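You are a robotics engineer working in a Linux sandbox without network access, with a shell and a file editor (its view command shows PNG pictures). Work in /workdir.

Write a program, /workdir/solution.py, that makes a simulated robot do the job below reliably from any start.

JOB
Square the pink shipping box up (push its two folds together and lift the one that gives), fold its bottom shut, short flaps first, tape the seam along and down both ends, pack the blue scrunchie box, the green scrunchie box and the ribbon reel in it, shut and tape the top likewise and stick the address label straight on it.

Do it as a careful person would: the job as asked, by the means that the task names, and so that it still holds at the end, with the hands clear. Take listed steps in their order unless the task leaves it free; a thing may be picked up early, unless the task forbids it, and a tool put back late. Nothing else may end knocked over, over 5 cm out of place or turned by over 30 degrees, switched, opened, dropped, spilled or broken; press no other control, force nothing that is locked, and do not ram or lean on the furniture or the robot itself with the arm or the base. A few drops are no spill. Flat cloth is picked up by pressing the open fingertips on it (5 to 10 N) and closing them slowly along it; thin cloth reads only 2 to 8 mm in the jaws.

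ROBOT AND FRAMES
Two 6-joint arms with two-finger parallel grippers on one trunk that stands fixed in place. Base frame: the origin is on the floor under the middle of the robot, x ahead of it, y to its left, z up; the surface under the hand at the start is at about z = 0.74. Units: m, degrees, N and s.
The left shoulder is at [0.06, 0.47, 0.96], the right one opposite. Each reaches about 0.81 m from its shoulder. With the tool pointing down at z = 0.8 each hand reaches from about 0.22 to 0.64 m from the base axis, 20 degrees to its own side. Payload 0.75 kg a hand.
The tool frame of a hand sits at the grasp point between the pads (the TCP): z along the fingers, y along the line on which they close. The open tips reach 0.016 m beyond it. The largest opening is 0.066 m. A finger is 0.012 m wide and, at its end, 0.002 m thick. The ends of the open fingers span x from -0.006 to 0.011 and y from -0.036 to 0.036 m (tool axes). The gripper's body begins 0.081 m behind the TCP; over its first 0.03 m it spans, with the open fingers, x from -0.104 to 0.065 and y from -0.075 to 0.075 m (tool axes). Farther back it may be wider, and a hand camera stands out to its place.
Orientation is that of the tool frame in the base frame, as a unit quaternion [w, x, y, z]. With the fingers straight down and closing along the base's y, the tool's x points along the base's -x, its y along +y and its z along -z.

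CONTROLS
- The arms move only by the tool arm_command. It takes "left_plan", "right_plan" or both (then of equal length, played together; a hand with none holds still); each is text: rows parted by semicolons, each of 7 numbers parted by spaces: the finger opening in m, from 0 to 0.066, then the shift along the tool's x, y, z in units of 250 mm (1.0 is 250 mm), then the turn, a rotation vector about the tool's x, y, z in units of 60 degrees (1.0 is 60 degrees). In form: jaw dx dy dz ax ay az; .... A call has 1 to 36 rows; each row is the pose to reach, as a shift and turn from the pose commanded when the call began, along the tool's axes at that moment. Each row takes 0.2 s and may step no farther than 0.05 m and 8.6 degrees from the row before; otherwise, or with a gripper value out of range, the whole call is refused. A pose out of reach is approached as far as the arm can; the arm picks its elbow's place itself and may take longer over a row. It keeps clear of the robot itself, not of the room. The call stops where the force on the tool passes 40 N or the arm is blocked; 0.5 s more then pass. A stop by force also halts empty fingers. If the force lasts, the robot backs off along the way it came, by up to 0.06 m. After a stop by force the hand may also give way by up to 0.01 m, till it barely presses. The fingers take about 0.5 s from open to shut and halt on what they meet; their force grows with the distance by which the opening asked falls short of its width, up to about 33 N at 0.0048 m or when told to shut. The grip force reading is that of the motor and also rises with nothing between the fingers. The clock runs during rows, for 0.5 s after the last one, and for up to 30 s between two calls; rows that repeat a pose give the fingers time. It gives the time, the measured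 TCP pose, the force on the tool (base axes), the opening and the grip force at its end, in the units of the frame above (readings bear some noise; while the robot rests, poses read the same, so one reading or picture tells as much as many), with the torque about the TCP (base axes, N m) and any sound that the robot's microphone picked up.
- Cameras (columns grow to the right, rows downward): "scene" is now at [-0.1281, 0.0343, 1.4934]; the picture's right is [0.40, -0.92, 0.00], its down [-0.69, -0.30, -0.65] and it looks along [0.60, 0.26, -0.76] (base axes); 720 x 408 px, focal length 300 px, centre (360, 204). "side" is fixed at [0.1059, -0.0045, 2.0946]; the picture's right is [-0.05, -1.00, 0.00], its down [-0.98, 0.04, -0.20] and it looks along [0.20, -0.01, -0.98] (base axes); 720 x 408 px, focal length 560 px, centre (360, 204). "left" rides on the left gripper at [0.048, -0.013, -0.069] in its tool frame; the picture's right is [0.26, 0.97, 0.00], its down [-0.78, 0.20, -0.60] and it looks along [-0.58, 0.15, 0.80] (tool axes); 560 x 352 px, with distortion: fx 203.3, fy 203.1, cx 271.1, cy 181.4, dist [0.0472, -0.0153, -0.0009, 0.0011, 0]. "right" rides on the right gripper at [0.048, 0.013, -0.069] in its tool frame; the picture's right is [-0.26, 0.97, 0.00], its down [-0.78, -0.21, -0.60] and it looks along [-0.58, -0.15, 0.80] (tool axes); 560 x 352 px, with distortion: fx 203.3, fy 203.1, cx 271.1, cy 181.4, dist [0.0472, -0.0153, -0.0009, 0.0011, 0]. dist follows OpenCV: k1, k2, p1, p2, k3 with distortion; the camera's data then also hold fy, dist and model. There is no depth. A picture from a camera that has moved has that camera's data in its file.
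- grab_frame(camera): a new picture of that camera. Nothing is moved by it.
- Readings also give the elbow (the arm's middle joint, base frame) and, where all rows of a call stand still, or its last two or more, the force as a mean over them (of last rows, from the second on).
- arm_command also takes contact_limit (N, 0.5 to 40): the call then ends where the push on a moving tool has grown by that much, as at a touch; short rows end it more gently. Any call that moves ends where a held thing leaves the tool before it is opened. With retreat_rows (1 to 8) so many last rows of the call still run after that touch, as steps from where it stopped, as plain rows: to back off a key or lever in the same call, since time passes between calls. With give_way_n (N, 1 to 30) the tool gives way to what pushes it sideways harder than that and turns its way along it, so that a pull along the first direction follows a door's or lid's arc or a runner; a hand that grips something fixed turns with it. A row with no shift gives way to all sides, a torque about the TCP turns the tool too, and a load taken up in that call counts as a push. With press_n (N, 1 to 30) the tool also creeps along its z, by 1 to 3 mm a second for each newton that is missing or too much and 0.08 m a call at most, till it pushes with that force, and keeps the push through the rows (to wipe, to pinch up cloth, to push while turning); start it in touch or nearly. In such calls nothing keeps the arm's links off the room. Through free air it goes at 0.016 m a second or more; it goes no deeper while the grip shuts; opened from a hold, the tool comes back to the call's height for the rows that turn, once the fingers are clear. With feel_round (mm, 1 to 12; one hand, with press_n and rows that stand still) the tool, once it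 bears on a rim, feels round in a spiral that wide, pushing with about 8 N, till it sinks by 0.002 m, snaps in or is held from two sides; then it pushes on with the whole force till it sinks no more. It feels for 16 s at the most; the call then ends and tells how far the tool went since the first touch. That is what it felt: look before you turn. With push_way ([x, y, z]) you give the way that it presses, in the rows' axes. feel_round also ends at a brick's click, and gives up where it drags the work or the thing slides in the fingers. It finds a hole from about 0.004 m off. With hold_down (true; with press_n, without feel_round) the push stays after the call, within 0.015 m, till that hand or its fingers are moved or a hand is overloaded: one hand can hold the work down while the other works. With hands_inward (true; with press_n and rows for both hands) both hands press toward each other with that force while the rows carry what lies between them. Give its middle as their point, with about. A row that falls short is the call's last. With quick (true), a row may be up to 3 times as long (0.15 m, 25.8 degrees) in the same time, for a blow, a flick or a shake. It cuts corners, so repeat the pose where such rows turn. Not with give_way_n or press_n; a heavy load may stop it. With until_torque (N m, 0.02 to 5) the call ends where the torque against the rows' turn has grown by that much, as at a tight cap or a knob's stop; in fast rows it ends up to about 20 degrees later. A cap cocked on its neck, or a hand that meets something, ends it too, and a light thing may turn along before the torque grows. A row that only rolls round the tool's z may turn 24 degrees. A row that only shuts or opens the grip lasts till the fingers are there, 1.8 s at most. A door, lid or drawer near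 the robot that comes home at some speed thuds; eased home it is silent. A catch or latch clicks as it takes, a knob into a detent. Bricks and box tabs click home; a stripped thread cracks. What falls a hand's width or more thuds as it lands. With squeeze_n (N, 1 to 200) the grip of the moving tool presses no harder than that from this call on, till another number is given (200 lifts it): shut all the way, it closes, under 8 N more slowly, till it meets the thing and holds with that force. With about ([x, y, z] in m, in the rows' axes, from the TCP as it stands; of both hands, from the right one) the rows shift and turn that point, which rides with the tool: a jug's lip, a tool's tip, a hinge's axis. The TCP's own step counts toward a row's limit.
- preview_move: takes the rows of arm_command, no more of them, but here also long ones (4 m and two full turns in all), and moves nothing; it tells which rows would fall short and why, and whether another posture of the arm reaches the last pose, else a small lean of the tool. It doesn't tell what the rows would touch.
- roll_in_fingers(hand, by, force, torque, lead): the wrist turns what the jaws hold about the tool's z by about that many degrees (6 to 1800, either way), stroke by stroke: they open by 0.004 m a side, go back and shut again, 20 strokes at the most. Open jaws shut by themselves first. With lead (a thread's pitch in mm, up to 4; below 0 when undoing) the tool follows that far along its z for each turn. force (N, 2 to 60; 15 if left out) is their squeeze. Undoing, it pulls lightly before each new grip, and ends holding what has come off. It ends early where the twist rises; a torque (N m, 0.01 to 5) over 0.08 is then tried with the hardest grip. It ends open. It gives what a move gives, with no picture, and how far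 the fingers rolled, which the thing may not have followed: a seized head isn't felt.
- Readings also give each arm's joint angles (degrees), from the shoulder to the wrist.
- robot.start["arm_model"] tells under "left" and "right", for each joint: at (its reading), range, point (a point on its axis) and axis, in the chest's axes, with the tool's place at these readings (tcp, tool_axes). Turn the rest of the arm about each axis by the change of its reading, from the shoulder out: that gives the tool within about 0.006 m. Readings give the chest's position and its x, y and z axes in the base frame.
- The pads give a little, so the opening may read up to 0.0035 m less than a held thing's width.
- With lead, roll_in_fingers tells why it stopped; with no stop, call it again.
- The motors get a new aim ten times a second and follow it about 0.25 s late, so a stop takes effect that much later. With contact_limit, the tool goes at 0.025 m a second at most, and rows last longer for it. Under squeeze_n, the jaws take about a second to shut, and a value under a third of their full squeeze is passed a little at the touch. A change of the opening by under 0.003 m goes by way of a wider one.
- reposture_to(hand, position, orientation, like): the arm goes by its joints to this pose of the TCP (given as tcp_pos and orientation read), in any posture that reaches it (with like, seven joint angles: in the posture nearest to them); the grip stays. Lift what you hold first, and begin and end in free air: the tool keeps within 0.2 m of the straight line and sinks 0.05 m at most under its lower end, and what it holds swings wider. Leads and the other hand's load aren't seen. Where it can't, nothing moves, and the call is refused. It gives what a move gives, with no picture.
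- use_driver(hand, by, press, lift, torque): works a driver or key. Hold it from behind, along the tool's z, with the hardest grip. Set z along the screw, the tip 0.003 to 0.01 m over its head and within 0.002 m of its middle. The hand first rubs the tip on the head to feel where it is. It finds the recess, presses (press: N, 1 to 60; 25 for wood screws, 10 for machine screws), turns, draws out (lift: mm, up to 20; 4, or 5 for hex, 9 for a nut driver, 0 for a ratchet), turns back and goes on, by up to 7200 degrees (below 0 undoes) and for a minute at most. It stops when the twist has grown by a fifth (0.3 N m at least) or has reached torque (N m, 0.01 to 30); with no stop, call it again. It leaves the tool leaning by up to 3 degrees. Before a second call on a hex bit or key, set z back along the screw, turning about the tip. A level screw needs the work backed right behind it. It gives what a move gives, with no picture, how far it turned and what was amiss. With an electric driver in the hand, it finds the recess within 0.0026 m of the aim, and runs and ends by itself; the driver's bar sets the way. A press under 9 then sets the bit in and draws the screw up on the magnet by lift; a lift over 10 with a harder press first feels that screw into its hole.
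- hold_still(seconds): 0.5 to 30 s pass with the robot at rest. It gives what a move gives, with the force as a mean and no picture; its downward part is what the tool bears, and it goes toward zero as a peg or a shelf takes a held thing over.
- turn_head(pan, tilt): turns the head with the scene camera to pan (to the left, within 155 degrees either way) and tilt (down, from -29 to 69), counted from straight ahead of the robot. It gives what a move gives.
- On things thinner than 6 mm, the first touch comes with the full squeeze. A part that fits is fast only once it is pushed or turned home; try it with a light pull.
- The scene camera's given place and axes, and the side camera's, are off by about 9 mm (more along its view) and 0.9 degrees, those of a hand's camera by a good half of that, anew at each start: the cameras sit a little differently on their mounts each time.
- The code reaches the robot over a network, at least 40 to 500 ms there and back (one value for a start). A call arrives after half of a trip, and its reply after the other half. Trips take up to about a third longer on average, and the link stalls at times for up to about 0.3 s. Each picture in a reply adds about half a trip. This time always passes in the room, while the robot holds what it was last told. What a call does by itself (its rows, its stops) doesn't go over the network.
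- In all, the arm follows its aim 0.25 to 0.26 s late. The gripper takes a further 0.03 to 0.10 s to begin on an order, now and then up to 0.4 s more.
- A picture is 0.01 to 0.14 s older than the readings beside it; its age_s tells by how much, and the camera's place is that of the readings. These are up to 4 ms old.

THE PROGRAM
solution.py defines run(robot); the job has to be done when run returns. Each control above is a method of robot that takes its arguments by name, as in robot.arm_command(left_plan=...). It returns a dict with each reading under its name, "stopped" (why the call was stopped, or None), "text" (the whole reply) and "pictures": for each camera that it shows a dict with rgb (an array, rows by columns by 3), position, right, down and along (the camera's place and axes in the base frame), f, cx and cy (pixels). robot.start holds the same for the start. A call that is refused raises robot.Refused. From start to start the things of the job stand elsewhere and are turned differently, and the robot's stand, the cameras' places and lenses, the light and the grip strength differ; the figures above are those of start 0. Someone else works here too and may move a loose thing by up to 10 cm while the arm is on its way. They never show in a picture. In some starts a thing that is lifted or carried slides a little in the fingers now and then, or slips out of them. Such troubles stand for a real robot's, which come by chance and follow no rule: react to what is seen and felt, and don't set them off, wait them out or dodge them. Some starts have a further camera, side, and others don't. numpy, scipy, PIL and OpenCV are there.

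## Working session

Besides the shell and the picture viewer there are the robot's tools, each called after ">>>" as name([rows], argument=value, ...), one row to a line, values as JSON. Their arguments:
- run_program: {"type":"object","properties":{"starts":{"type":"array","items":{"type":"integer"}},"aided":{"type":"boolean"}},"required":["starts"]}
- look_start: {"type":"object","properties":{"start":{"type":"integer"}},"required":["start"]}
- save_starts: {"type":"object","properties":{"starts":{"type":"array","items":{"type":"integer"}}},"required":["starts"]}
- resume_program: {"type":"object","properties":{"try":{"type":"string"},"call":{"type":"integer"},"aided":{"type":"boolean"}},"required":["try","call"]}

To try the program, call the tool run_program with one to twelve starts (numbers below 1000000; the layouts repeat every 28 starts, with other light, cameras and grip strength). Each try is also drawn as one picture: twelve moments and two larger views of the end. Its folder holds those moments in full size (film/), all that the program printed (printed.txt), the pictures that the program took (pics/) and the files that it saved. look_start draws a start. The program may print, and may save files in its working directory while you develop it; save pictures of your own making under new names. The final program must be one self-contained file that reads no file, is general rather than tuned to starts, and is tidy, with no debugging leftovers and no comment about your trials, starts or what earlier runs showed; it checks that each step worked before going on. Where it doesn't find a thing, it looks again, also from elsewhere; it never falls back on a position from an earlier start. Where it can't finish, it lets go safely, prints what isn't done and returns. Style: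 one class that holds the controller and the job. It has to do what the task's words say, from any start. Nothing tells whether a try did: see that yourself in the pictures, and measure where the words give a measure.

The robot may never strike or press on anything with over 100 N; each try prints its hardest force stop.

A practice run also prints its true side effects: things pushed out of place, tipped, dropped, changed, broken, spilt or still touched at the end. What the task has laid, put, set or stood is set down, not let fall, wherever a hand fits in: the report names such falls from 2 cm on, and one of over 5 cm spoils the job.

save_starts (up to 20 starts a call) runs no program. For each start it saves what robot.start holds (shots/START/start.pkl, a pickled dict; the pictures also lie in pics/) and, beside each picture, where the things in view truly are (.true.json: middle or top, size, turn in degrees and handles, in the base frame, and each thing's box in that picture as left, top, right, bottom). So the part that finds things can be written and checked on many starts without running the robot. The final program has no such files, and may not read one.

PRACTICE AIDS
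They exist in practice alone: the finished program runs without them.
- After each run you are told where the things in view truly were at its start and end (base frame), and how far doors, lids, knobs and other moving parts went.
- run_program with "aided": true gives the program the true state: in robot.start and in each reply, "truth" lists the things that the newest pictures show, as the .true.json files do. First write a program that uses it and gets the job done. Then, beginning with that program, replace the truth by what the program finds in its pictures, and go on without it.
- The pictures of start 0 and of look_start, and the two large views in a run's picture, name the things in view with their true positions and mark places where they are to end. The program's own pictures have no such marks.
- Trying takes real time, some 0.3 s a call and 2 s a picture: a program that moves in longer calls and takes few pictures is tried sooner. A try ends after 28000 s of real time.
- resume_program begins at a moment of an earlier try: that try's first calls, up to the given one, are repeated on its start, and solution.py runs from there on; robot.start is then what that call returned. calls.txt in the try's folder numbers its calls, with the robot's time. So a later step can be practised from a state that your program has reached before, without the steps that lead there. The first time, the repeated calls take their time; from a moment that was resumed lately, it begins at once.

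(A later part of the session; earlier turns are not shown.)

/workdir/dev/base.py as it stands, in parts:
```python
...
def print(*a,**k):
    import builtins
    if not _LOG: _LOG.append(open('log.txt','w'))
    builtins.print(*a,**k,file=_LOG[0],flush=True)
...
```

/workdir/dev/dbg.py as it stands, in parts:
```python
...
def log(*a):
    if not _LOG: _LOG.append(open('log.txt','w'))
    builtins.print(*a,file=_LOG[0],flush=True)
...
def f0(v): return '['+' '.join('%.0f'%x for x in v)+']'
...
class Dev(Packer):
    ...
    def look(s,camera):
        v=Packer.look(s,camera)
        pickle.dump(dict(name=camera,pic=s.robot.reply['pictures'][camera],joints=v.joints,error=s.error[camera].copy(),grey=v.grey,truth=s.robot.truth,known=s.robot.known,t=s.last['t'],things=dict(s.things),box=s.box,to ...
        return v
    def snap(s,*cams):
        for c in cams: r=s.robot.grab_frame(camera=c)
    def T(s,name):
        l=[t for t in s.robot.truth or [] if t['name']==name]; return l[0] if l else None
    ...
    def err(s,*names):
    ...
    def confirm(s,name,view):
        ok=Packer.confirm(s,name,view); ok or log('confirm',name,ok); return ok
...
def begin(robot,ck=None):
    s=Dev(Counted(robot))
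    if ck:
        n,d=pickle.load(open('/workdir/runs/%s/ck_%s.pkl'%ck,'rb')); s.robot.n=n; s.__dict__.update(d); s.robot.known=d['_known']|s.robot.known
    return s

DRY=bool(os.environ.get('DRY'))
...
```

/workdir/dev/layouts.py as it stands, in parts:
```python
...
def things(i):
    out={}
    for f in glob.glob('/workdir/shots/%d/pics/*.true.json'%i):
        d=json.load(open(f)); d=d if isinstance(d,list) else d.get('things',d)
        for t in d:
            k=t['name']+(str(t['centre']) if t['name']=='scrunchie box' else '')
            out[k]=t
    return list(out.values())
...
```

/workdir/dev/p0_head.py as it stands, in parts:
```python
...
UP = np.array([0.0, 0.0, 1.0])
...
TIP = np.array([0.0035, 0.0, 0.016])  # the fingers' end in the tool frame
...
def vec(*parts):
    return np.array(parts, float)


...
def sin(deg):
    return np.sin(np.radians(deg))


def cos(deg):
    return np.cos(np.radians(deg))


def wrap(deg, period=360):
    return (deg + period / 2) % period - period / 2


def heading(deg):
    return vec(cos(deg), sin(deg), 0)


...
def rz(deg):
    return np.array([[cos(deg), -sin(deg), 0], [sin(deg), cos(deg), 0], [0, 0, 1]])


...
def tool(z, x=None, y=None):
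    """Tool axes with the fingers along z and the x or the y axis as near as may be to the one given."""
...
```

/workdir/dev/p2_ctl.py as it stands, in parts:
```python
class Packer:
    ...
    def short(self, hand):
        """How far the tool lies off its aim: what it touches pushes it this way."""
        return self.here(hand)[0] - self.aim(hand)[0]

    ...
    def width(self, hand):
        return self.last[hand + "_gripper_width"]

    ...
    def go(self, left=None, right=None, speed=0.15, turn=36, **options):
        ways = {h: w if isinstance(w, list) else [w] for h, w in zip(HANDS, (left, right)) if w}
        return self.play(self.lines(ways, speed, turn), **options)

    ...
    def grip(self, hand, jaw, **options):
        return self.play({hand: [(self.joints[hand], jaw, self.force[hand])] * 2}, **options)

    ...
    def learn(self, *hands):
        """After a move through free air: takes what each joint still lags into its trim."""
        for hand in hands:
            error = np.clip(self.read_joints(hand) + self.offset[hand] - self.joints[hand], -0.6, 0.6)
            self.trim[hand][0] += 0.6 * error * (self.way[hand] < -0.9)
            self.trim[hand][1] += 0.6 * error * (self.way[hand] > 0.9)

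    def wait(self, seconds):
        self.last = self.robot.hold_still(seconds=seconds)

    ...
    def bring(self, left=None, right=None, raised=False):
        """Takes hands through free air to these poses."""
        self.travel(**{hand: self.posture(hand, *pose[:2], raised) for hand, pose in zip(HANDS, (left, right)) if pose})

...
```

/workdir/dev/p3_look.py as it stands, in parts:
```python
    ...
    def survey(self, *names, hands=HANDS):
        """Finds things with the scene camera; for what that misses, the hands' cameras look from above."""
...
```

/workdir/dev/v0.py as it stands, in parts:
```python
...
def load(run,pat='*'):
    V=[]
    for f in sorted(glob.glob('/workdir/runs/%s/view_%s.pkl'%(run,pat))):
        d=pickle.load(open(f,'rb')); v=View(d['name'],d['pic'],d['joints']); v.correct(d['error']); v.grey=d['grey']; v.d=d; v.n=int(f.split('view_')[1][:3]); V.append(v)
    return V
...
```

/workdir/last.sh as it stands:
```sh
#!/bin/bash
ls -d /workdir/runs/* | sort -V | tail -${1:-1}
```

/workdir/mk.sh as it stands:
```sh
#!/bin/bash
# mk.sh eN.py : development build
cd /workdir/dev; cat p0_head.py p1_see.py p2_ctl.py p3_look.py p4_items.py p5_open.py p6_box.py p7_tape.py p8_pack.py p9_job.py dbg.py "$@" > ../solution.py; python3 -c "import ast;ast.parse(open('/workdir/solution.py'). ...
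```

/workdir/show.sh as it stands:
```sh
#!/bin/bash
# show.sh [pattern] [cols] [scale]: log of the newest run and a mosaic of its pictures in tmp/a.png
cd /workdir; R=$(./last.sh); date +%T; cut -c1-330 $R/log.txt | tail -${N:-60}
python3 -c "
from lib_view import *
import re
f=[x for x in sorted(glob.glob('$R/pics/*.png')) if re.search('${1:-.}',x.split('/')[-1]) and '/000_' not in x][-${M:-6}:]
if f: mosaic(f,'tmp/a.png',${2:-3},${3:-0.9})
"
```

```bash
cd /workdir; M=4 ./show.sh . 2 1.0
```

```text
20:06:52
   ERR label [-0 -5] -1.3
== a call 47 
#48 f=-0.014 e [0 -0 0] F [-6 5 5] T [-0.0 -0.1 0.2] w20.0 lab [-53 -1 39] 0.0 0 [0.815, 0.816] feeder [0.542, 0.167, 0.777] -93.0 0
#49 shut e [0 -1 -2] F [-8 3 6] T [0.0 0.2 0.1] w0.0 lab [-53 -1 41] 0.0 0 [0.815, 0.821] feeder [0.542, 0.167, 0.777] -93.0 0
#51 pitch=15 pull=4 e [0 -1 -2] F [-5 5 5] T [0.0 0.1 -0.2] w0.0 lab [-53 -1 41] 0.0 0 [0.815, 0.821] feeder [0.542, 0.167, 0.777] -93.0 0
#52 pitch=30 pull=4 e [0 -1 -2] F [6 -3 -13] T [0.2 -0.2 0.2] w0.0 lab [-53 -1 43] 0.0 0 [0.815, 0.826] feeder [0.542, 0.167, 0.777] -93.0 0
#53 pitch=45 pull=4 e [1 -0 -1] F [3 -2 -10] T [0.4 -0.1 0.2] w0.0 lab [-53 -1 45] 0.0 0 [0.815, 0.83] feeder [0.542, 0.167, 0.777] -93.0 0
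#54 pitch=45 pull=10 e [1 -0 -1] F [7 0 -14] T [-0.1 0.1 -0.3] w0.0 lab [-53 -1 46] 0.0 0 [0.815, 0.83] feeder [0.542, 0.167, 0.777] -93.0 0
#55 pitch=60 pull=4 e [1 -0 -1] F [-5 8 -2] T [-0.3 -0.1 -0.3] w0.0 lab [-53 -1 47] 0.0 0 [0.815, 0.833] feeder [0.542, 0.167, 0.777] -93.0 0
#56 pitch=60 pull=10 e [1 -0 -1] F [-7 7 -1] T [-0.3 -0.1 -0.3] w0.0 lab [-53 -1 47] 0.0 0 [0.815, 0.833] feeder [0.542, 0.167, 0.777] -93.0 0
#57 pitch=75 pull=4 e [1 -0 -0] F [-8 5 -3] T [0.1 -0.2 -0.1] w0.0 lab [-53 -1 48] 0.0 0 [0.815, 0.835] feeder [0.542, 0.167, 0.777] -93.0 0
#58 pitch=75 pull=10 e [1 -0 -0] F [-8 8 -6] T [-0.3 -0.2 -0.2] w0.0 lab [-53 -1 48] 0.0 0 [0.815, 0.835] feeder [0.542, 0.167, 0.777] -93.0 0
#59 pitch=90 pull=4 e [2 -0 1] F [-11 8 -3] T [-0.1 -0.2 -0.1] w0.0 lab [-53 -1 48] 0.0 0 [0.815, 0.836] feeder [0.542, 0.167, 0.777] -93.0 0
#60 pitch=90 pull=10 e [2 -0 1] F [-5 2 -4] T [-0.1 -0.1 -0.1] w0.0 lab [-53 -1 48] 0.0 0 [0.815, 0.836] feeder [0.542, 0.167, 0.777] -93.0 0
#61 pitch=90 pull=18 e [2 -0 1] F [-7 4 -10] T [-0.1 -0.2 -0.1] w0.0 lab [-53 -1 48] 0.0 0 [0.816, 0.836] feeder [0.542, 0.167, 0.778] -93.0 0
```

View /workdir/tmp/a.png

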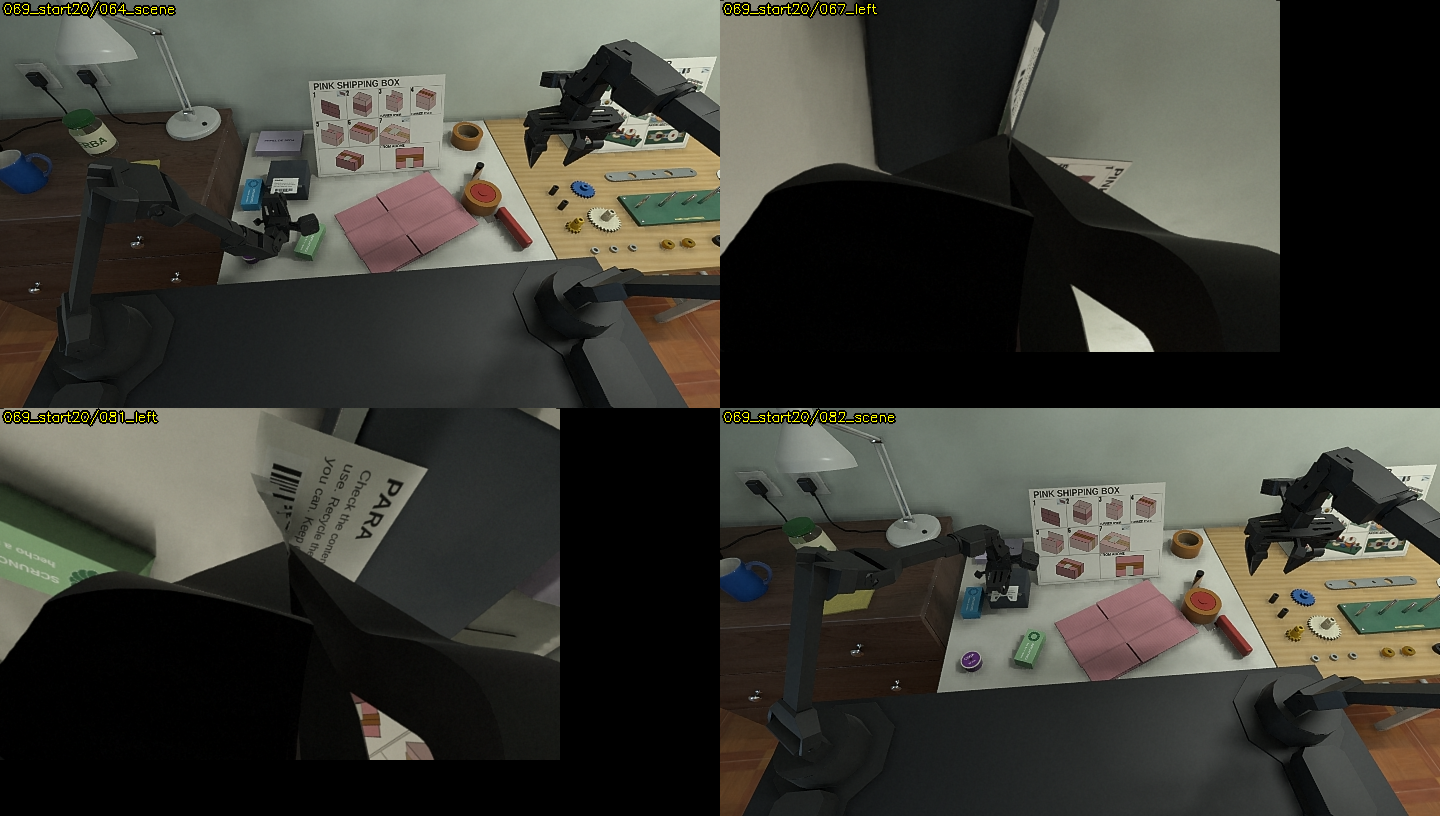

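```bash
cd /workdir; for r in 056 057; do echo "== $r"; cut -c1-220 runs/${r}_start3/log.txt | tail -32; done; cat dev/e32.py dev/e33.py | head -60
```

```text
== 056
    in t573 e [0.3 -0.9 1.1] F [-8 6 5] w20.0 ([0.596, 0.204, 0.816], -77.0, 0, [0.815, 0.816]) ([0.647, 0.216, 0.777], -77.0, 0) 0.065 []
    gripped -0.010 t576 e [0.6 -1.7 2.1] F [-11 8 8] w0.0 ([0.596, 0.204, 0.816], -77.0, 0, [0.815, 0.817]) ([0.647, 0.216, 0.777], -77.0, 0) 0.065 []
    pull t577 e [4.6 0.8 2.4] F [17 -12 -13] w0.1 ([0.594, 0.204, 0.816], -77.0, 0, [0.815, 0.818]) ([0.646, 0.216, 0.777], -77.0, 0) 0.066 []
    gripped -0.008 t582 e [1.3 -0.7 2.1] F [-5 3 4] w0.3 ([0.594, 0.204, 0.816], -78.0, 0, [0.815, 0.818]) ([0.646, 0.216, 0.777], -78.0, 0) 0.066 []
    pull t583 e [4.3 1.5 2.3] F [21 -10 -12] w0.4 ([0.592, 0.205, 0.816], -79.0, 0, [0.815, 0.818]) ([0.644, 0.215, 0.777], -79.0, 0) 0.066 []
    gripped -0.006 t588 e [-0.0 0.6 2.2] F [4 -2 -2] w0.4 ([0.591, 0.205, 0.817], -79.0, 0, [0.815, 0.818]) ([0.643, 0.215, 0.777], -79.0, 0) 0.066 []
    pull t589 e [4.3 2.8 2.0] F [19 -9 -6] w0.4 ([0.589, 0.206, 0.817], -80.0, 0, [0.815, 0.818]) ([0.642, 0.215, 0.777], -80.0, 0) 0.067 []
    gripped -0.004 t594 e [0.5 -0.7 0.1] F [4 -4 -3] w3.5 ([0.589, 0.206, 0.815], -80.0, 0, [0.815, 0.816]) ([0.642, 0.215, 0.777], -80.0, 0) 0.066 []
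    again t598 e [-0.1 0.0 1.5] F [7 -7 -1] w0.1 ([0.589, 0.206, 0.818], -80.0, 0, [0.815, 0.82]) ([0.641, 0.215, 0.777], -80.0, 0) 0.067 []
    (-0.016, 0, 0.002, 12, 15) t600 e [-0.1 -0.1 1.2] F [-8 7 6] w2.3 ([0.589, 0.206, 0.818], -80.0, 0, [0.815, 0.82]) ([0.641, 0.215, 0.777], -80.0, 0) 0.067 []
    (-0.016, 0, 0.002, 12, 30) t602 e [-0.2 0.5 1.0] F [-5 8 5] w6.0 ([0.589, 0.206, 0.818], -80.0, 0, [0.815, 0.82]) ([0.641, 0.215, 0.777], -80.0, 0) 0.067 []
    (-0.022, 0, 0.008, 12, 30) t603 e [3.0 4.0 -4.0] F [17 -10 -14] w6.2 ([0.587, 0.208, 0.818], -80.0, 0, [0.815, 0.821]) ([0.639, 0.216, 0.777], -80.0, 0) 0.067 []
    (-0.016, 0, 0.002, 12, 0) t607 e [-2.6 2.0 1.2] F [-7 -0 -3] w0.1 ([0.587, 0.208, 0.818], -80.0, 0, [0.815, 0.82]) ([0.639, 0.217, 0.777], -80.0, 0) 0.067 []
    (-0.016, 0, 0.002, 12, 0, 15) t608 e [-1.2 -0.1 0.7] F [-6 8 5] w0.3 ([0.588, 0.205, 0.818], -78.0, 18, [0.807, 0.828]) ([0.64, 0.215, 0.777], -79.0, 0) 0.067 []
== checkpoint b call 317
== 057
    in t573 e [0.1 -0.9 1.3] [-0.1 0.2 -0.0] F [-8 6 4] [-0.02, -0.19, 0.27] w20.0 ([0.596, 0.204, 0.816], -77.0, 0, [0.815, 0.816]) ([0.647, 0.216, 0.777], -77.0, 0) 0.065 []
    gripped t574 e [0.6 -1.2 1.2] [-0.1 0.1 -0.1] F [-6 2 5] [0.05, -0.13, 0.33] w0.0 ([0.596, 0.204, 0.818], -77.0, 0, [0.815, 0.82]) ([0.647, 0.216, 0.777], -77.0, 0) 0.067 []
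    3 t575 e [0.3 -1.0 1.4] [0.3 0.1 -0.3] F [-5 7 5] [-0.1, 0.22, -0.51] w0.1 ([0.596, 0.204, 0.818], -77.0, 0, [0.815, 0.82]) ([0.647, 0.216, 0.777], -77.0, 0) 0.067 []
    6 t576 e [0.2 -0.7 1.5] [0.3 0.4 -0.4] F [-5 8 6] [-0.04, 0.24, -0.55] w0.1 ([0.596, 0.204, 0.818], -77.0, 0, [0.815, 0.82]) ([0.647, 0.216, 0.777], -77.0, 0) 0.067 []
    9 t578 e [-0.1 -0.4 1.3] [0.7 0.2 -0.3] F [-5 8 6] [0.11, 0.27, -0.56] w0.1 ([0.596, 0.204, 0.818], -77.0, 0, [0.815, 0.82]) ([0.647, 0.216, 0.777], -77.0, 0) 0.067 []
    12 t579 e [-0.3 -0.3 1.3] [0.7 0.5 -0.1] F [-8 10 7] [0.13, 0.17, -0.6] w0.1 ([0.596, 0.204, 0.818], -77.0, 0, [0.815, 0.82]) ([0.647, 0.216, 0.777], -77.0, 0) 0.067 []
    15 t580 e [-0.4 -0.0 1.3] [1.3 0.5 -0.4] F [-10 12 8] [0.23, 0.15, -0.73] w0.3 ([0.596, 0.204, 0.817], -77.0, 0, [0.815, 0.82]) ([0.647, 0.216, 0.777], -77.0, 0) 0.066 []
    20 t581 e [-0.5 0.1 -0.2] [-0.2 0.3 0.2] F [-7 10 6] [-0.18, 0.06, -0.3] w0.0 ([0.594, 0.205, 0.817], -71.0, 21, [0.805, 0.829]) ([0.647, 0.216, 0.777], -77.0, 0) 0.067 []
    away t584 e [0.3 -0.2 2.3] [-0.4 0.2 0.3] F [9 -10 -7] [-0.09, 0.12, -0.32] w0.0 ([0.567, 0.198, 0.844], -71.0, 4, [0.84, 0.849]) ([0.647, 0.216, 0.777], -77.0, 0) 0.106 []
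    away t586 e [0.2 -0.9 1.2] [-0.3 0.1 0.1] F [6 -8 -7] [0.08, -0.17, 0.21] w0.0 ([0.519, 0.181, 0.873], -91.0, 5, [0.868, 0.879]) ([0.647, 0.216, 0.777], -77.0, 0) 0.164 []
== checkpoint b call 302
def run(robot):
    s=begin(robot,('050_start3','a')); s.verbose=False
    f=heading(13); a=heading(103)
    def P(fw,side,up,pitch=20,roll=0,yaw=0):
        R=rz(yaw)@turned(roll*f)@tool(f*cos(pitch)-UP*sin(pitch),x=-a); return L+fw*f+side*a+up*UP-R@TIP,R
    def rep(tag):
        t=s.T('address label'); u=s.T('label feeder'); d=np.linalg.norm(vec(*t['centre'])-u['centre']) if t and u else 1
        log('   ',tag,'t%.0f'%s.last['t'],'e',f1(1e3*s.short('left')),'F',f0(s.last['left_wrist_force']),'w%.1f'%(1e3*s.width('left')),t and (t['centre'],t['yaw'],t['tilt'],t['foot_top_z']),u and (u['centre'],u['yaw'],u['tilt']),'%.3f'%d,[l[:40] for l in s.last['text'].split('\n') if 'heard' in l or 'stopped' in l])
        return d>0.069 or t['tilt']>u['tilt']+3
    L=vec(.596,.204,.816)
    s.snap('left')
    s.go(left=[(*P(-0.05,0,0.0,5),0.02),P(-0.014,0,0.0,5)],speed=0.05); rep('in')
    done=False
    for d in(-0.010,-0.008,-0.006,-0.004):
        s.go(left=P(d,0,0.0,5),speed=0.02); s.grip('left',0); rep('gripped %.3f'%d)
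        if s.width('left')>0.002: break
        s.go(left=P(d-0.006,0,0.0,5),speed=0.03); done=rep('pull')
        if done: break
        s.go(left=P(d,0,0.0,5),speed=0.03); s.grip('left',0.02); L[:2]=s.T('address label')['centre'][:2]
    if not done:
        d=-0.016
        s.grip('left',0.02); s.go(left=P(d,0,0.002,12),speed=0.03); s.grip('left',0); rep('again')
        for v in ((d,0,0.002,12,15),(d,0,0.002,12,30),(d-0.006,0,0.008,12,30),(d,0,0.002,12,0),(d,0,0.002,12,0,15),(d,0,0.002,12,0,0),(d+0.008,0,0.002,12,0,0)):
            ok=s.go(left=P(*v),speed=0.03,turn=15)
            done=rep(str(v))
            if v[4]==30: s.snap('left')
            if done or not ok: break
    s.snap('left')
    s.save('b')
def run(robot):
    s=begin(robot,('050_start3','a')); s.verbose=False
    f=heading(13); a=heading(103)
    def P(fw,side,up,pitch=20,roll=0,yaw=0):
        R=rz(yaw)@turned(roll*f)@tool(f*cos(pitch)-UP*sin(pitch),x=-a); return L+fw*f+side*a+up*UP-R@TIP,R
    def rep(tag):
        t=s.T('address label'); u=s.T('label feeder'); d=np.linalg.norm(vec(*t['centre'])-u['centre']) if t and u else 1
        log('   ',tag,'t%.0f'%s.last['t'],'e',f1(1e3*s.short('left')),f1(turn_of(s.here('left')[1]@s.aim('left')[1].T)),'F',f0(s.last['left_wrist_force']),s.last['left_torque'],'w%.1f'%(1e3*s.width('left')),t and (t['centre'],t['yaw'],t['tilt'],t['foot_top_z']),u and (u['centre'],u['yaw'],u['tilt']),'%.3f'%d,[l[:40] for l in s.last['text'].split('\n') if 'heard' in l or 'stopped' in l])
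        return d>0.069 or t['tilt']>u['tilt']+3 or abs(t['yaw']-u['yaw'])>2
    L=vec(.596,.204,.816)
    s.snap('left'); d=-0.016
    s.go(left=[(*P(-0.05,0,0.002,12),0.02),P(d,0,0.002,12)],speed=0.05); rep('in')
    s.grip('left',0); rep('gripped')
    for yaw in (3,6,9,12,15,20,10,0,-10,-20):
        ok=s.go(left=P(d,0,0.002,12,0,yaw),speed=0.03,turn=15)
        done=rep(yaw)
        if done or not ok: break
    s.snap('left')
    if done:
        s.go(left=[P(d,0,0.012,12,0,yaw),P(d-0.03,0,0.03,12,0,yaw)],speed=0.03); rep('away'); s.snap('left')
        s.go(left=[P(d-0.08,0,0.06,12,0,0)],speed=0.05); rep('away'); s.snap('left','scene')
    s.save('b')
```

```bash
cd /workdir; cut -c1-200 runs/058_start3/log.txt | tail -24; grep -a -A14 "== s12" runs/068_start22/log.txt | cut -c1-170; cut -c1-200 runs/060_start3/log.txt | head -12; python3 - <<'E'
import json,glob
for t in json.load(open(glob.glob('/workdir/shots/20/pics/*scene.true.json')[0])):
    if 'label' in t['name']: print(t)
E
```

```text
    gripped 0.026 t575 e [1.2 -1.4 0.8] F [-9 5 7] [-0.08, 0.3, -0.09] w0.0 ([0.596, 0.204, 0.818], -77.0, 0, [0.815, 0.82]) ([0.647, 0.216, 0.777], -77.0, 0) 0.067 []
    pull t576 e [2.7 1.8 -1.6] F [20 -10 -15] [0.01, 0.16, -0.28] w0.0 ([0.592, 0.205, 0.818], -78.0, 0, [0.815, 0.82]) ([0.643, 0.216, 0.777], -78.0, 0) 0.066 []
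    left t580 e [1.4 0.7 1.4] F [6 -6 -7] [-0.03, 0.26, -0.26] w20.0 ([0.591, 0.205, 0.815], -78.0, 0, [0.815, 0.816]) ([0.643, 0.216, 0.777], -78.0, 0) 0.065 []
    gripped 0.013 t583 e [0.2 -1.0 1.1] F [-12 6 8] [0.01, -0.03, -0.1] w0.3 ([0.591, 0.205, 0.817], -78.0, 0, [0.815, 0.82]) ([0.643, 0.216, 0.777], -78.0, 0) 0.067 []
    pull t584 e [2.4 1.6 -1.4] F [18 -9 -13] [-0.02, 0.28, -0.49] w0.3 ([0.588, 0.206, 0.818], -78.0, 0, [0.815, 0.82]) ([0.64, 0.217, 0.777], -78.0, 0) 0.067 []
    left t588 e [0.8 0.9 1.8] F [7 -6 -9] [-0.06, 0.23, -0.24] w20.2 ([0.588, 0.206, 0.815], -78.0, 0, [0.815, 0.816]) ([0.64, 0.217, 0.777], -78.0, 0) 0.065 []
    gripped -0.026 t592 e [-0.9 -0.8 1.0] F [-8 4 7] [0.01, -0.04, -0.1] w0.0 ([0.588, 0.206, 0.817], -78.0, 0, [0.815, 0.82]) ([0.64, 0.217, 0.777], -78.0, 0) 0.067 []
    pull t593 e [1.5 2.5 -1.2] F [16 -9 -11] [-0.04, 0.05, -0.33] w0.0 ([0.586, 0.208, 0.818], -80.0, 0, [0.815, 0.82]) ([0.638, 0.217, 0.777], -80.0, 0) 0.067 []
    left t597 e [0.8 -1.0 1.0] F [8 -7 -7] [-0.02, 0.24, -0.3] w20.0 ([0.586, 0.207, 0.815], -79.0, 0, [0.815, 0.816]) ([0.638, 0.217, 0.777], -79.0, 0) 0.065 []
    gripped -0.013 t600 e [0.8 -1.0 1.1] F [-8 8 7] [0.01, 0.01, -0.04] w0.3 ([0.586, 0.207, 0.817], -79.0, 0, [0.815, 0.82]) ([0.638, 0.217, 0.777], -79.0, 0) 0.066 []
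    pull t602 e [3.6 1.8 -1.3] F [17 -10 -12] [-0.06, 0.31, -0.51] w0.3 ([0.584, 0.208, 0.818], -80.0, 0, [0.815, 0.82]) ([0.636, 0.217, 0.777], -80.0, 0) 0.067 []
    left t606 e [0.6 0.5 1.7] F [8 -6 -9] [-0.05, 0.23, -0.24] w20.2 ([0.584, 0.208, 0.815], -80.0, 0, [0.815, 0.816]) ([0.636, 0.217, 0.777], -80.0, 0) 0.065 []
== checkpoint b call 313
== s12 call 327 taping its top t784
   ERR label [-3 3] -0.9
   #335 twisted 24 e [-1 1 -2] w0.7 ([0.523, 0.225, 0.818], -6.0, 0, [0.815, 0.82]) ([0.576, 0.22], -96.0) -66.0
   #336 lifted e [-4 3 -20] w0.3 ([0.521, 0.227, 0.818], -7.0, 0, [0.815, 0.821]) ([0.573, 0.22], -97.0) -66.0
FAILED #338 t805 the label does not come off its feeder take_label:1658 < stick_label:1673
   ERR label [-3 2] -0.1
   #349 twisted 24 e [-1 1 -2] w0.7 ([0.521, 0.227, 0.817], -7.0, 0, [0.815, 0.82]) ([0.573, 0.22], -97.0) -66.0
   #350 lifted e [-3 2 -21] w0.7 ([0.518, 0.228, 0.818], -8.0, 0, [0.815, 0.821]) ([0.571, 0.221], -98.0) -66.0
FAILED #352 t833 the label does not come off its feeder take_label:1658 < stick_label:1673
CRASH Failed('the label does not come off its feeder') take_label:1658 < stick_label:1673 < logged:1848 < persist:1721 < persist:1853 < do:1857 < main:1891 < run:1887
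    above t592 e [0.1 0.8 0.1] [7.4 -161.4 131.4] w0.0 ('[-3 -3 60]', -153.0, 31, [0.881, 0.92]) [75 38 84 77 -22 23] []
== checkpoint a call 305
    0.03 t595 e [-1.8 0.3 0.2] [7.4 -161.4 131.8] w0.0 ('[-0 -5 20]', -152.0, 34, [0.84, 0.882]) [75 42 81 86 -20 15] []
    0.02 t596 e [-1.2 -0.5 0.4] [7.4 -161.4 131.9] w0.0 ('[3 -4 13]', -153.0, 23, [0.84, 0.868]) [75 43 81 82 -20 19] []
    0.012 t598 e [1.0 -0.2 0.2] [7.4 -161.4 132.0] w0.0 ('[3 -2 9]', -152.0, 13, [0.84, 0.86]) [75 44 81 80 -21 21] []
    0.005 t599 e [-1.4 -0.7 0.8] [7.4 -161.4 132.1] w0.0 ('[0 -4 6]', -152.0, 8, [0.84, 0.854]) [75 44 80 86 -20 15] []
    0.0 t600 e [-1.1 -1.9 5.6] [7.4 -161.4 132.2] w0.0 ('[3 -4 6]', -152.0, 8, [0.84, 0.855]) [74 44 78 100 -19 1] []
    -0.004 t601 e [-0.5 -3.0 9.6] [7.4 -161.4 132.2] w0.0 ('[3 -4 6]', -152.0, 8, [0.84, 0.855]) [74 45 78 99 -19 2] []
== checkpoint b call 312
    open t603 e [0.2 -2.7 4.5] [7.4 -161.4 132.3] w8.1 ('[0 -4 7]', -153.0, 0, [0.84, 0.856]) [74 44 78 101 -19 0] []
    back t604 e [0.8 -0.9 1.7] [7.1 -161.6 132.3] w8.1 ('[-5 -3 7]', -155.0, 0, [0.84, 0.856]) [75 44 79 100 -20 1] []
    back t605 e [0.6 -1.8 1.8] [7.1 -161.6 132.3] w8.1 ('[-8 -3 8]', -156.0, 0, [0.84, 0.859]) [75 43 80 100 -20 2] []Traceback (most recent call last):
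  File "<stdin>", line 3, in <module>
TypeError: string indices must be integers, not 'str'
```

```bash
cd /workdir/dev; cat > lab.py <<'E'
class Lab(Dev):
    def ready(s):
        s.survey("label"); seen=s.things["label"]; s.jaw["left"]=0.02
        s.bring(left=(vec(*seen[:2], 0.9) - 0.085 * heading(seen[2]), tool(0.2 * heading(seen[2]) - UP, x=-heading(seen[2]))))
        s.confirm("label", s.look("left")); s.err('label'); s.L=s.things['label']
        s.bring(left=s.P(-0.07,up=0.03)); s.go(left=[s.P(-0.05)],speed=.08); s.learn('left'); s.snap('scene')
    def true(s):
        t=s.T('address label'); u=s.T('label feeder')
        if u: s.L=vec(*(vec(*u['centre'][:2])-0.053*heading(u['yaw']+90)[:2]),u['yaw']+90)
    def P(s,f,pitch=15,yaw=0,roll=0,up=0.0,out=0.0,side=0.0,pull=0.0,lift=0.0,aside=0.0):
        """tips at f when flat; turned about the tips"""
        h=heading(s.L[2]+yaw); z=cos(pitch)*h-sin(pitch)*UP; R=tool(z,x=heading(s.L[2]+yaw+90))@rz(roll)
        tip=vec(*s.L[:2],0.8155+up)+f*heading(s.L[2])+side*heading(s.L[2]+90)
        return tip-out*z-R@TIP,R,None,-pull*z+lift*UP+aside*heading(s.L[2]+90)
    def rep(s,tag):
        t=s.T('address label'); u=s.T('label feeder'); h=heading(s.L[2]); F=np.array([h,heading(s.L[2]+90),UP])
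        if not t or not u: log(tag,'unseen'); return False
        d=vec(*t['centre'])-u['centre']
        log('#%d'%s.robot.n,tag,'e',f0(1e3*F@s.short('left')),'F',f0(F@s.last['left_wrist_force']),'T',f0(100*F@s.last['left_torque']),'w%.1f'%(1e3*s.width('left')),'lab',f0(1e3*F@d),wrap(t['yaw']-u['yaw'],180),t['tilt'],'fd',u['centre'],u['yaw'],u['tilt'])
        return abs(wrap(t['yaw']-u['yaw'],180))>3 or t['tilt']>u['tilt']+4 or abs(np.linalg.norm(d[:2])-0.0535)>0.004
    def seq(s,*ways,**k):
        for w in ways:
            ok=s.go(left=[s.P(**(k|w))],speed=.04,turn=15)
            if s.rep(' '.join('%s=%g'%x for x in w.items())) and not DRY: log('FREE'); s.free=True; raise Done
            if not ok: return None
class Done(Exception): pass
def lab(robot,ck=None):
    s=begin(robot,ck); s.__class__=Lab; return s
def main(robot):
    s=lab(robot,CK)
    try: trial(s)
    except Done: s.snap('left')
    s.robot.turn_head(pan=-150,tilt=-20); s.snap('scene')
E
cat > e46.py <<'E'
CK=('069_start20','a')
def trial(s):
    s.true(); s.seq(dict(f=-.014)); s.grip('left',0); s.rep('shut')
    s.seq(*[dict(aside=a) for a in (6,12,0,-6,-12,0)],f=-.014)
    s.grip('left',.02); s.true(); s.seq(dict(f=-.008,pitch=10)); s.grip('left',0); s.rep('shut')
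    s.seq(*[dict(yaw=a) for a in (3,6,9,12,15,20,25,10,0,-5,-10,-15,-20,-25)],f=-.008,pitch=10)
E
../mk.sh lab.py e46.py; W=0.002 python3 dry.py 20 069_start20 a; grep -a "TIGHT" ../tmp/dry/log.txt | grep -av label | head -5
```

```text
dry ok, t 23
TIGHT left green box -12 [0.468 0.161 0.818] ['seq', 'trial', 'main', 'run']
TIGHT left green box -9 [0.467 0.162 0.818] ['seq', 'trial', 'main', 'run']
```

>>> resume_program(try="069_start20", call=47, aided=true)

```text
start 20: the program ran to its end; ended at 158 s after 23 calls; force stops 0; side effects: order label is still touched; picture: runs/070_start20/film.png
truly, at the start (base frame, m): pink shipping box middle [0.353, -0.116, 0.742], turned -65.0 degrees; scrunchie box middle [0.513, 0.283, 0.757], turned 178.0 degrees; pink shipping box inside top [0.315, -0.134, 0.818], turned -65.0 degrees; scrunchie box middle [0.328, 0.097, 0.757], turned 159.0 degrees; ribbon reel middle [0.3, 0.257, 0.753], turned -58.0 degrees; address label middle [0.489, 0.17, 0.816], turned -93.0 degrees; pink shipping box left bottom flap middle [0.265, -0.123, 0.748], turned to 0.0 degrees (shut 90.0, open 0.0); label feeder middle [0.542, 0.167, 0.777], turned -93.0 degrees; pink shipping box left wall middle [0.34, -0.089, 0.748], turned to 2.0 degrees (shut 90.0, open 0.0); pink shipping box front bottom flap middle [0.275, -0.152, 0.742], turned to 0.0 degrees (shut 90.0, open 0.0); pink shipping box left top flap middle [0.415, -0.054, 0.748], turned to 0.0 degrees (shut 90.0, open 0.0); pink shipping box front top flap middle [0.431, -0.079, 0.742], turned to 0.0 degrees (shut 90.0, open 0.0); pink shipping box back bottom flap middle [0.338, -0.288, 0.751], turned to 0.0 degrees (shut 90.0, open 0.0);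 pink shipping box back wall middle [0.416, -0.252, 0.751], turned to 178.0 degrees (shut 90.0, open 0.0); pink shipping box back top flap middle [0.495, -0.215, 0.751], turned to 0.0 degrees (shut 90.0, open 0.0)
truly, at the end (base frame, m): scrunchie box middle [0.513, 0.283, 0.757], turned 178.0 degrees; pink shipping box inside top [0.315, -0.134, 0.818], turned -65.0 degrees; scrunchie box middle [0.327, 0.094, 0.757], turned 156.0 degrees; ribbon reel middle [0.3, 0.257, 0.753], turned -58.0 degrees; address label middle [0.492, 0.168, 0.818], turned -94.0 degrees; label feeder middle [0.543, 0.166, 0.777], turned -92.0 degrees; pink shipping box left top flap middle [0.415, -0.054, 0.748], turned to 0.0 degrees (shut 90.0, open 0.0); pink shipping box front top flap middle [0.431, -0.079, 0.742], turned to 0.0 degrees (shut 90.0, open 0.0); pink shipping box left wall middle [0.34, -0.089, 0.748], turned to 2.0 degrees (shut 90.0, open 0.0); tissue paper pack middle [0.757, 0.217, 0.754], turned -94.0 degrees; red tape gun middle [0.398, -0.442, 0.769], turned 15.0 degrees; pink shipping box left bottom flap middle [0.265, -0.123, 0.748], turned to 0.0 degrees (shut 90.0, open 0.0); pink shipping box back bottom flap middle [0.338, -0.288, 0.751], turned to 0.0 degrees (shut 90.0, open 0.0); shipping box leaflet middle [0.682, -0.131, 0.873], turned -89.0 degrees; desk lamp switch middle [0.723, 0.433, 0.882], slid to -0.0 (shut 0.0, open 0.002); pink shipping box front bottom flap middle [0.275, -0.152, 0.742], turned to 0.0 degrees (shut 90.0, open 0.0)
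truly, parts that move: pink shipping box left bottom flap turns from 90 (shut) to 0 (open) degrees: 0 at the start, 0 to 0 on the way, 0 at the end; pink shipping box left wall turns from 90 (shut) to 0 (open) degrees: 2 at the start, 2 to 2 on the way, 2 at the end; pink shipping box front bottom flap turns from 90 (shut) to 0 (open) degrees: 0 at the start, 0 to 0 on the way, 0 at the end; pink shipping box left top flap turns from 90 (shut) to 0 (open) degrees: 0 at the start, 0 to 0 on the way, 0 at the end; pink shipping box front top flap turns from 90 (shut) to 0 (open) degrees: 0 at the start, 0 to 0 on the way, 0 at the end; pink shipping box back bottom flap turns from 90 (shut) to 0 (open) degrees: 0 at the start, 0 to 0 on the way, 0 at the end; pink shipping box back wall turns from 90 (shut) to 0 (open) degrees: 178 at the start, 178 to 178 on the way, 178 at the end; pink shipping box back top flap turns from 90 (shut) to 0 (open) degrees: 0 at the start, 0 to 0 on the way, 0 at the end
```

```bash
cd /workdir; cat $(./last.sh)/log.txt | cut -c1-170
```

```text
#48 f=-0.014 e [1 -1 1] F [-6 5 5] T [-3 -21 13] w20.0 lab [-53 0 39] 0.0 0 fd [0.542, 0.167, 0.777] -93.0 0
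#49 shut e [1 -1 -0] F [-7 5 5] T [14 -8 -3] w0.0 lab [-53 0 41] 0.0 0 fd [0.542, 0.167, 0.777] -93.0 0
#50 aside=6 e [1 -1 -1] F [-8 -0 6] T [0 11 -13] w0.0 lab [-53 0 41] 0.0 0 fd [0.542, 0.167, 0.777] -93.0 0
#51 aside=12 e [1 -1 -1] F [-8 -7 5] T [10 29 -7] w0.0 lab [-53 0 41] 0.0 0 fd [0.542, 0.167, 0.777] -93.0 0
#52 aside=0 e [1 -1 -1] F [-6 5 6] T [5 -11 -29] w0.0 lab [-53 0 41] 0.0 0 fd [0.542, 0.167, 0.777] -93.0 0
#53 aside=-6 e [1 -1 -0] F [-3 7 7] T [13 28 1] w0.0 lab [-53 0 41] 0.0 0 fd [0.542, 0.167, 0.777] -93.0 0
#54 aside=-12 e [1 -1 -0] F [-5 14 8] T [16 3 27] w0.0 lab [-53 0 41] 0.0 0 fd [0.542, 0.167, 0.777] -93.0 0
#55 aside=0 e [1 -1 -1] F [-5 2 6] T [6 -8 -9] w0.0 lab [-53 0 41] 0.0 0 fd [0.542, 0.167, 0.777] -93.0 0
#57 f=-0.008 pitch=10 e [1 -0 -0] F [-5 6 6] T [-0 21 1] w20.0 lab [-53 0 39] 0.0 0 fd [0.542, 0.167, 0.777] -93.0 0
#58 shut e [1 0 -2] F [-5 3 5] T [19 20 7] w0.0 lab [-53 0 40] 0.0 0 fd [0.542, 0.167, 0.777] -93.0 0
#59 yaw=3 e [0 0 -2] F [2 5 3] T [12 12 -32] w0.2 lab [-53 0 40] 0.0 0 fd [0.542, 0.167, 0.777] -93.0 0
#60 yaw=6 e [0 0 -1] F [-3 7 5] T [13 20 -37] w0.2 lab [-53 0 40] 0.0 0 fd [0.542, 0.167, 0.777] -93.0 0
#61 yaw=9 e [0 0 -1] F [-2 7 5] T [15 16 -60] w0.2 lab [-53 0 40] 0.0 0 fd [0.542, 0.167, 0.777] -93.0 0
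#62 yaw=12 e [-1 1 -2] F [-8 10 8] T [24 18 -75] w0.5 lab [-53 0 40] 0.0 0 fd [0.542, 0.167, 0.777] -93.0 0
#63 yaw=15 e [-2 2 -2] F [-9 12 8] T [25 11 -90] w0.2 lab [-53 0 40] 0.0 0 fd [0.542, 0.167, 0.777] -93.0 0
#64 yaw=20 e [-3 3 -1] F [-13 15 11] T [34 5 -88] w0.5 lab [-52 -1 40] 0.0 0 fd [0.542, 0.167, 0.777] -93.0 0
#65 yaw=25 e [-3 2 -1] F [-13 14 9] T [34 4 -86] w0.7 lab [-53 -2 40] 0.0 0 fd [0.543, 0.166, 0.777] -92.0 0
#66 yaw=10 e [-2 1 -1] F [1 -7 -9] T [39 -12 36] w0.2 lab [-53 -2 40] 0.0 0 fd [0.543, 0.166, 0.777] -92.0 0
#67 yaw=0 e [-0 0 1] F [5 -6 -10] T [1 -20 14] w0.0 lab [-51 -1 41] -2.0 6 fd [0.543, 0.166, 0.777] -92.0 0
FREE
```

```bash
cd /workdir/dev; sed -i "s/    s.robot.turn_head(pan=-150,tilt=-20); s.snap('scene')//" lab.py; cat > e46.py <<'E'
CK=('069_start20','a')
def trial(s):
    s.true(); s.seq(dict(f=-.014)); s.grip('left',0); s.rep('shut'); s.wait(3)
    s.grip('left',.012); s.rep('opened'); s.snap('left')
    s.seq(dict(up=.004),dict(up=.012),dict(up=.012,out=.005),dict(up=.012,out=.012),dict(up=.02,out=.025),f=-.014); s.snap('left')
    s.true(); s.jaw['left']=.02; s.seq(dict(f=-.045),dict(f=-.014)); s.grip('left',0,squeeze_n=4); s.grip('left',0); s.rep('soft')
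    s.seq(dict(out=.004),dict(out=.008),dict(out=.014),dict(out=.022),f=-.014)
    s.true(); s.grip('left',.02,squeeze_n=200); s.seq(dict(f=-.045),dict(f=-.014)); s.grip('left',0); s.rep('shut')
    s.seq(dict(up=.015),f=-.014); s.wait(15); s.seq(dict(up=.015),dict(up=0),dict(up=-.012),dict(up=0),f=-.014)
    s.seq(*[dict(yaw=a) for a in (-10,0,-10,0,-10,0,-20,0,-20,0,-20,0)],f=-.014)
E
../mk.sh lab.py e46.py; W=0.002 python3 dry.py 20 069_start20 a; grep -a "TIGHT" ../tmp/dry/log.txt | grep -av label | head -5
```

```text
dry ok, t 42
```

>>> resume_program(try="069_start20", call=47, aided=true)

```text
start 20: the program ran to its end; ended at 204 s after 41 calls; force stops 0; side effects: order label is still touched; picture: runs/071_start20/film.png
truly, at the start (base frame, m): pink shipping box middle [0.353, -0.116, 0.742], turned -65.0 degrees; scrunchie box middle [0.513, 0.283, 0.757], turned 178.0 degrees; pink shipping box inside top [0.315, -0.134, 0.818], turned -65.0 degrees; scrunchie box middle [0.328, 0.097, 0.757], turned 159.0 degrees; ribbon reel middle [0.3, 0.257, 0.753], turned -58.0 degrees; address label middle [0.489, 0.17, 0.816], turned -93.0 degrees; pink shipping box left bottom flap middle [0.265, -0.123, 0.748], turned to 0.0 degrees (shut 90.0, open 0.0); label feeder middle [0.542, 0.167, 0.777], turned -93.0 degrees; pink shipping box left wall middle [0.34, -0.089, 0.748], turned to 2.0 degrees (shut 90.0, open 0.0); pink shipping box front bottom flap middle [0.275, -0.152, 0.742], turned to 0.0 degrees (shut 90.0, open 0.0); pink shipping box left top flap middle [0.415, -0.054, 0.748], turned to 0.0 degrees (shut 90.0, open 0.0); pink shipping box front top flap middle [0.431, -0.079, 0.742], turned to 0.0 degrees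 (shut 90.0, open 0.0); pink shipping box back bottom flap middle [0.338, -0.288, 0.751], turned to 0.0 degrees (shut 90.0, open 0.0); pink shipping box back wall middle [0.416, -0.252, 0.751], turned to 178.0 degrees (shut 90.0, open 0.0); pink shipping box back top flap middle [0.495, -0.215, 0.751], turned to 0.0 degrees (shut 90.0, open 0.0)
truly, at the end (base frame, m): scrunchie box middle [0.513, 0.283, 0.757], turned 178.0 degrees; pink shipping box inside top [0.315, -0.134, 0.818], turned -65.0 degrees; scrunchie box middle [0.328, 0.097, 0.757], turned 159.0 degrees; ribbon reel middle [0.3, 0.257, 0.753], turned -58.0 degrees; address label middle [0.471, 0.176, 0.818], turned -98.0 degrees; label feeder middle [0.524, 0.169, 0.777], turned -98.0 degrees; pink shipping box left top flap middle [0.415, -0.054, 0.748], turned to 0.0 degrees (shut 90.0, open 0.0); pink shipping box front top flap middle [0.431, -0.079, 0.742], turned to 0.0 degrees (shut 90.0, open 0.0); pink shipping box left wall middle [0.34, -0.089, 0.748], turned to 2.0 degrees (shut 90.0, open 0.0); tissue paper pack middle [0.757, 0.217, 0.754], turned -94.0 degrees; red tape gun middle [0.398, -0.442, 0.769], turned 15.0 degrees; pink shipping box left bottom flap middle [0.265, -0.123, 0.748], turned to 0.0 degrees (shut 90.0, open 0.0); pink shipping box back bottom flap middle [0.338, -0.288, 0.751], turned to 0.0 degrees (shut 90.0, open 0.0); pink shipping box front bottom flap middle [0.275, -0.152, 0.742], turned to 0.0 degrees (shut 90.0, open 0.0); desk lamp switch middle [0.723, 0.433, 0.882], slid to -0.0 (shut 0.0, open 0.002); shipping box leaflet middle [0.682, -0.131, 0.873], turned -89.0 degrees
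truly, parts that move: pink shipping box left bottom flap turns from 90 (shut) to 0 (open) degrees: 0 at the start, 0 to 0 on the way, 0 at the end; pink shipping box left wall turns from 90 (shut) to 0 (open) degrees: 2 at the start, 2 to 2 on the way, 2 at the end; pink shipping box front bottom flap turns from 90 (shut) to 0 (open) degrees: 0 at the start, 0 to 0 on the way, 0 at the end; pink shipping box left top flap turns from 90 (shut) to 0 (open) degrees: 0 at the start, 0 to 0 on the way, 0 at the end; pink shipping box front top flap turns from 90 (shut) to 0 (open) degrees: 0 at the start, 0 to 0 on the way, 0 at the end; pink shipping box back bottom flap turns from 90 (shut) to 0 (open) degrees: 0 at the start, 0 to 0 on the way, 0 at the end; pink shipping box back wall turns from 90 (shut) to 0 (open) degrees: 178 at the start, 178 to 178 on the way, 178 at the end; pink shipping box back top flap turns from 90 (shut) to 0 (open) degrees: 0 at the start, 0 to 0 on the way, 0 at the end
```

```bash
cd /workdir; cat $(./last.sh)/log.txt | cut -c1-170
```

```text
#48 f=-0.014 e [0 -1 1] F [-6 5 5] T [-2 -21 14] w20.0 lab [-53 0 39] 0.0 0 fd [0.542, 0.167, 0.777] -93.0 0
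#49 shut e [1 -1 -0] F [-9 6 6] T [14 -14 -6] w0.0 lab [-53 0 41] 0.0 0 fd [0.542, 0.167, 0.777] -93.0 0
#51 opened e [2 -1 -1] F [-3 4 3] T [6 -23 2] w12.0 lab [-53 0 38] 0.0 0 fd [0.542, 0.167, 0.777] -93.0 0
#53 up=0.004 e [1 4 -2] F [6 -5 -9] T [-4 7 -8] w12.0 lab [-53 0 39] 0.0 0 fd [0.542, 0.167, 0.777] -93.0 0
#54 up=0.012 e [1 4 -1] F [4 -5 -9] T [6 -24 3] w12.0 lab [-53 0 46] 0.0 0 fd [0.542, 0.167, 0.777] -93.0 0
#55 up=0.012 out=0.005 e [-1 1 -0] F [5 -5 -9] T [-2 19 -11] w12.0 lab [-53 0 44] 0.0 0 fd [0.542, 0.167, 0.777] -93.0 0
#56 up=0.012 out=0.012 e [-1 1 -0] F [5 -5 -8] T [-5 23 -14] w12.0 lab [-53 0 38] 0.0 0 fd [0.542, 0.167, 0.777] -93.0 0
#57 up=0.02 out=0.025 e [-1 1 -1] F [5 -6 -8] T [-3 22 -16] w12.0 lab [-53 0 38] 0.0 0 fd [0.542, 0.167, 0.777] -93.0 0
#59 f=-0.045 e [-0 -1 1] F [-3 6 5] T [-1 21 0] w20.0 lab [-53 0 38] 0.0 0 fd [0.542, 0.167, 0.777] -93.0 0
#60 f=-0.014 e [1 -0 0] F [-5 6 6] T [4 -16 16] w20.0 lab [-53 0 38] 0.0 0 fd [0.542, 0.167, 0.777] -93.0 0
#62 soft e [2 -1 -1] F [-5 4 4] T [10 -12 -1] w0.2 lab [-53 0 41] 0.0 0 fd [0.542, 0.167, 0.777] -93.0 0
#63 out=0.004 e [3 1 -1] F [17 -10 -14] T [7 -3 -20] w0.7 lab [-53 1 41] 0.0 0 fd [0.54, 0.167, 0.777] -95.0 0
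#64 out=0.008 e [4 3 -2] F [18 -9 -14] T [15 23 -20] w0.7 lab [-53 2 41] 0.0 0 fd [0.538, 0.167, 0.777] -96.0 0
#65 out=0.014 e [3 5 -3] F [16 -8 -15] T [11 25 -25] w0.7 lab [-53 4 41] 0.0 0 fd [0.533, 0.167, 0.777] -97.0 0
#66 out=0.022 e [3 6 -5] F [16 -6 -14] T [14 23 -18] w0.7 lab [-52 4 41] 0.0 0 fd [0.525, 0.168, 0.777] -97.0 0
#68 f=-0.045 e [-0 -1 1] F [5 -5 -9] T [-4 24 -2] w19.6 lab [-52 1 38] 0.0 0 fd [0.524, 0.168, 0.777] -97.0 0
#69 f=-0.014 e [1 -1 0] F [-5 6 6] T [-1 -19 13] w19.6 lab [-52 1 38] 0.0 0 fd [0.524, 0.168, 0.777] -97.0 0
#70 shut e [1 -1 -0] F [-7 5 5] T [12 -13 -3] w0.0 lab [-52 1 41] 0.0 0 fd [0.524, 0.168, 0.777] -97.0 0
#71 up=0.015 e [-2 4 -15] F [10 -8 -22] T [-5 -12 -25] w0.0 lab [-53 3 41] 0.0 0 fd [0.521, 0.171, 0.777] -99.0 0
#73 up=0.015 e [-4 6 -14] F [5 -3 -18] T [2 6 -28] w0.0 lab [-53 3 41] 0.0 0 fd [0.52, 0.172, 0.778] -100.0 0
#74 up=0 e [-2 3 -0] F [-18 10 13] T [27 24 15] w0.0 lab [-53 2 41] 0.0 0 fd [0.522, 0.17, 0.777] -98.0 0
#75 up=-0.012 e [0 1 11] F [-27 13 23] T [27 7 2] w0.0 lab [-53 0 41] 0.0 0 fd [0.524, 0.169, 0.777] -98.0 0
#76 up=0 e [0 1 -1] F [4 -8 -9] T [19 -16 26] w0.0 lab [-53 0 41] 0.0 0 fd [0.524, 0.169, 0.777] -98.0 0
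#77 yaw=-10 e [-0 0 -0] F [4 -6 -10] T [-7 23 31] w0.0 lab [-53 0 41] 0.0 0 fd [0.524, 0.169, 0.777] -98.0 0
#78 yaw=0 e [0 1 -0] F [-7 8 8] T [10 19 -33] w0.0 lab [-53 0 41] 0.0 0 fd [0.524, 0.169, 0.777] -98.0 0
#79 yaw=-10 e [0 0 -1] F [2 -5 -9] T [-5 17 27] w0.0 lab [-53 0 41] 0.0 0 fd [0.524, 0.169, 0.777] -98.0 0
#80 yaw=0 e [0 1 -0] F [-7 7 8] T [7 -0 -30] w0.0 lab [-53 0 41] 0.0 0 fd [0.524, 0.169, 0.777] -98.0 0
#81 yaw=-10 e [0 -0 -0] F [6 -5 -10] T [-6 20 27] w0.0 lab [-53 0 41] 0.0 0 fd [0.524, 0.169, 0.777] -98.0 0
#82 yaw=0 e [0 1 -1] F [-5 7 6] T [5 20 -34] w0.0 lab [-53 0 41] 0.0 0 fd [0.524, 0.169, 0.777] -98.0 0
#83 yaw=-20 e [-1 -1 -1] F [3 -6 -11] T [-32 15 55] w0.5 lab [-53 0 41] 0.0 0 fd [0.524, 0.169, 0.777] -98.0 0
#84 yaw=0 e [-0 0 -1] F [-8 7 8] T [11 18 -36] w0.0 lab [-53 0 41] 0.0 0 fd [0.524, 0.169, 0.777] -98.0 0
#85 yaw=-20 e [-1 -2 -0] F [4 -7 -10] T [-30 25 40] w0.2 lab [-53 0 41] 0.0 0 fd [0.524, 0.169, 0.777] -98.0 0
#86 yaw=0 e [0 0 -0] F [-5 7 7] T [9 -12 -27] w0.0 lab [-53 0 41] 0.0 0 fd [0.524, 0.169, 0.777] -98.0 0
#87 yaw=-20 e [-1 -2 -0] F [4 -7 -12] T [-43 -23 46] w0.2 lab [-53 0 41] 0.0 0 fd [0.524, 0.169, 0.777] -98.0 0
#88 yaw=0 e [-0 0 -0] F [-6 8 8] T [9 22 -33] w0.0 lab [-53 0 41] 0.0 0 fd [0.524, 0.169, 0.777] -98.0 0
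```

```bash
cd /workdir/dev; cat > e46.py <<'E'
CK=('069_start20','a')
def trial(s):
    s.true(); s.seq(dict(f=-.014)); s.grip('left',0); s.rep('shut')
    s.seq(*[dict(up=-u/1000) for u in (10,16,20,24,28,32,36,40)],f=-.014,pitch=20)
    s.snap('left')
E
../mk.sh lab.py e46.py; W=0.002 python3 dry.py 20 069_start20 a; grep -a "TIGHT" ../tmp/dry/log.txt | grep -av label | head -5
```

```text
dry ok, t 8
```

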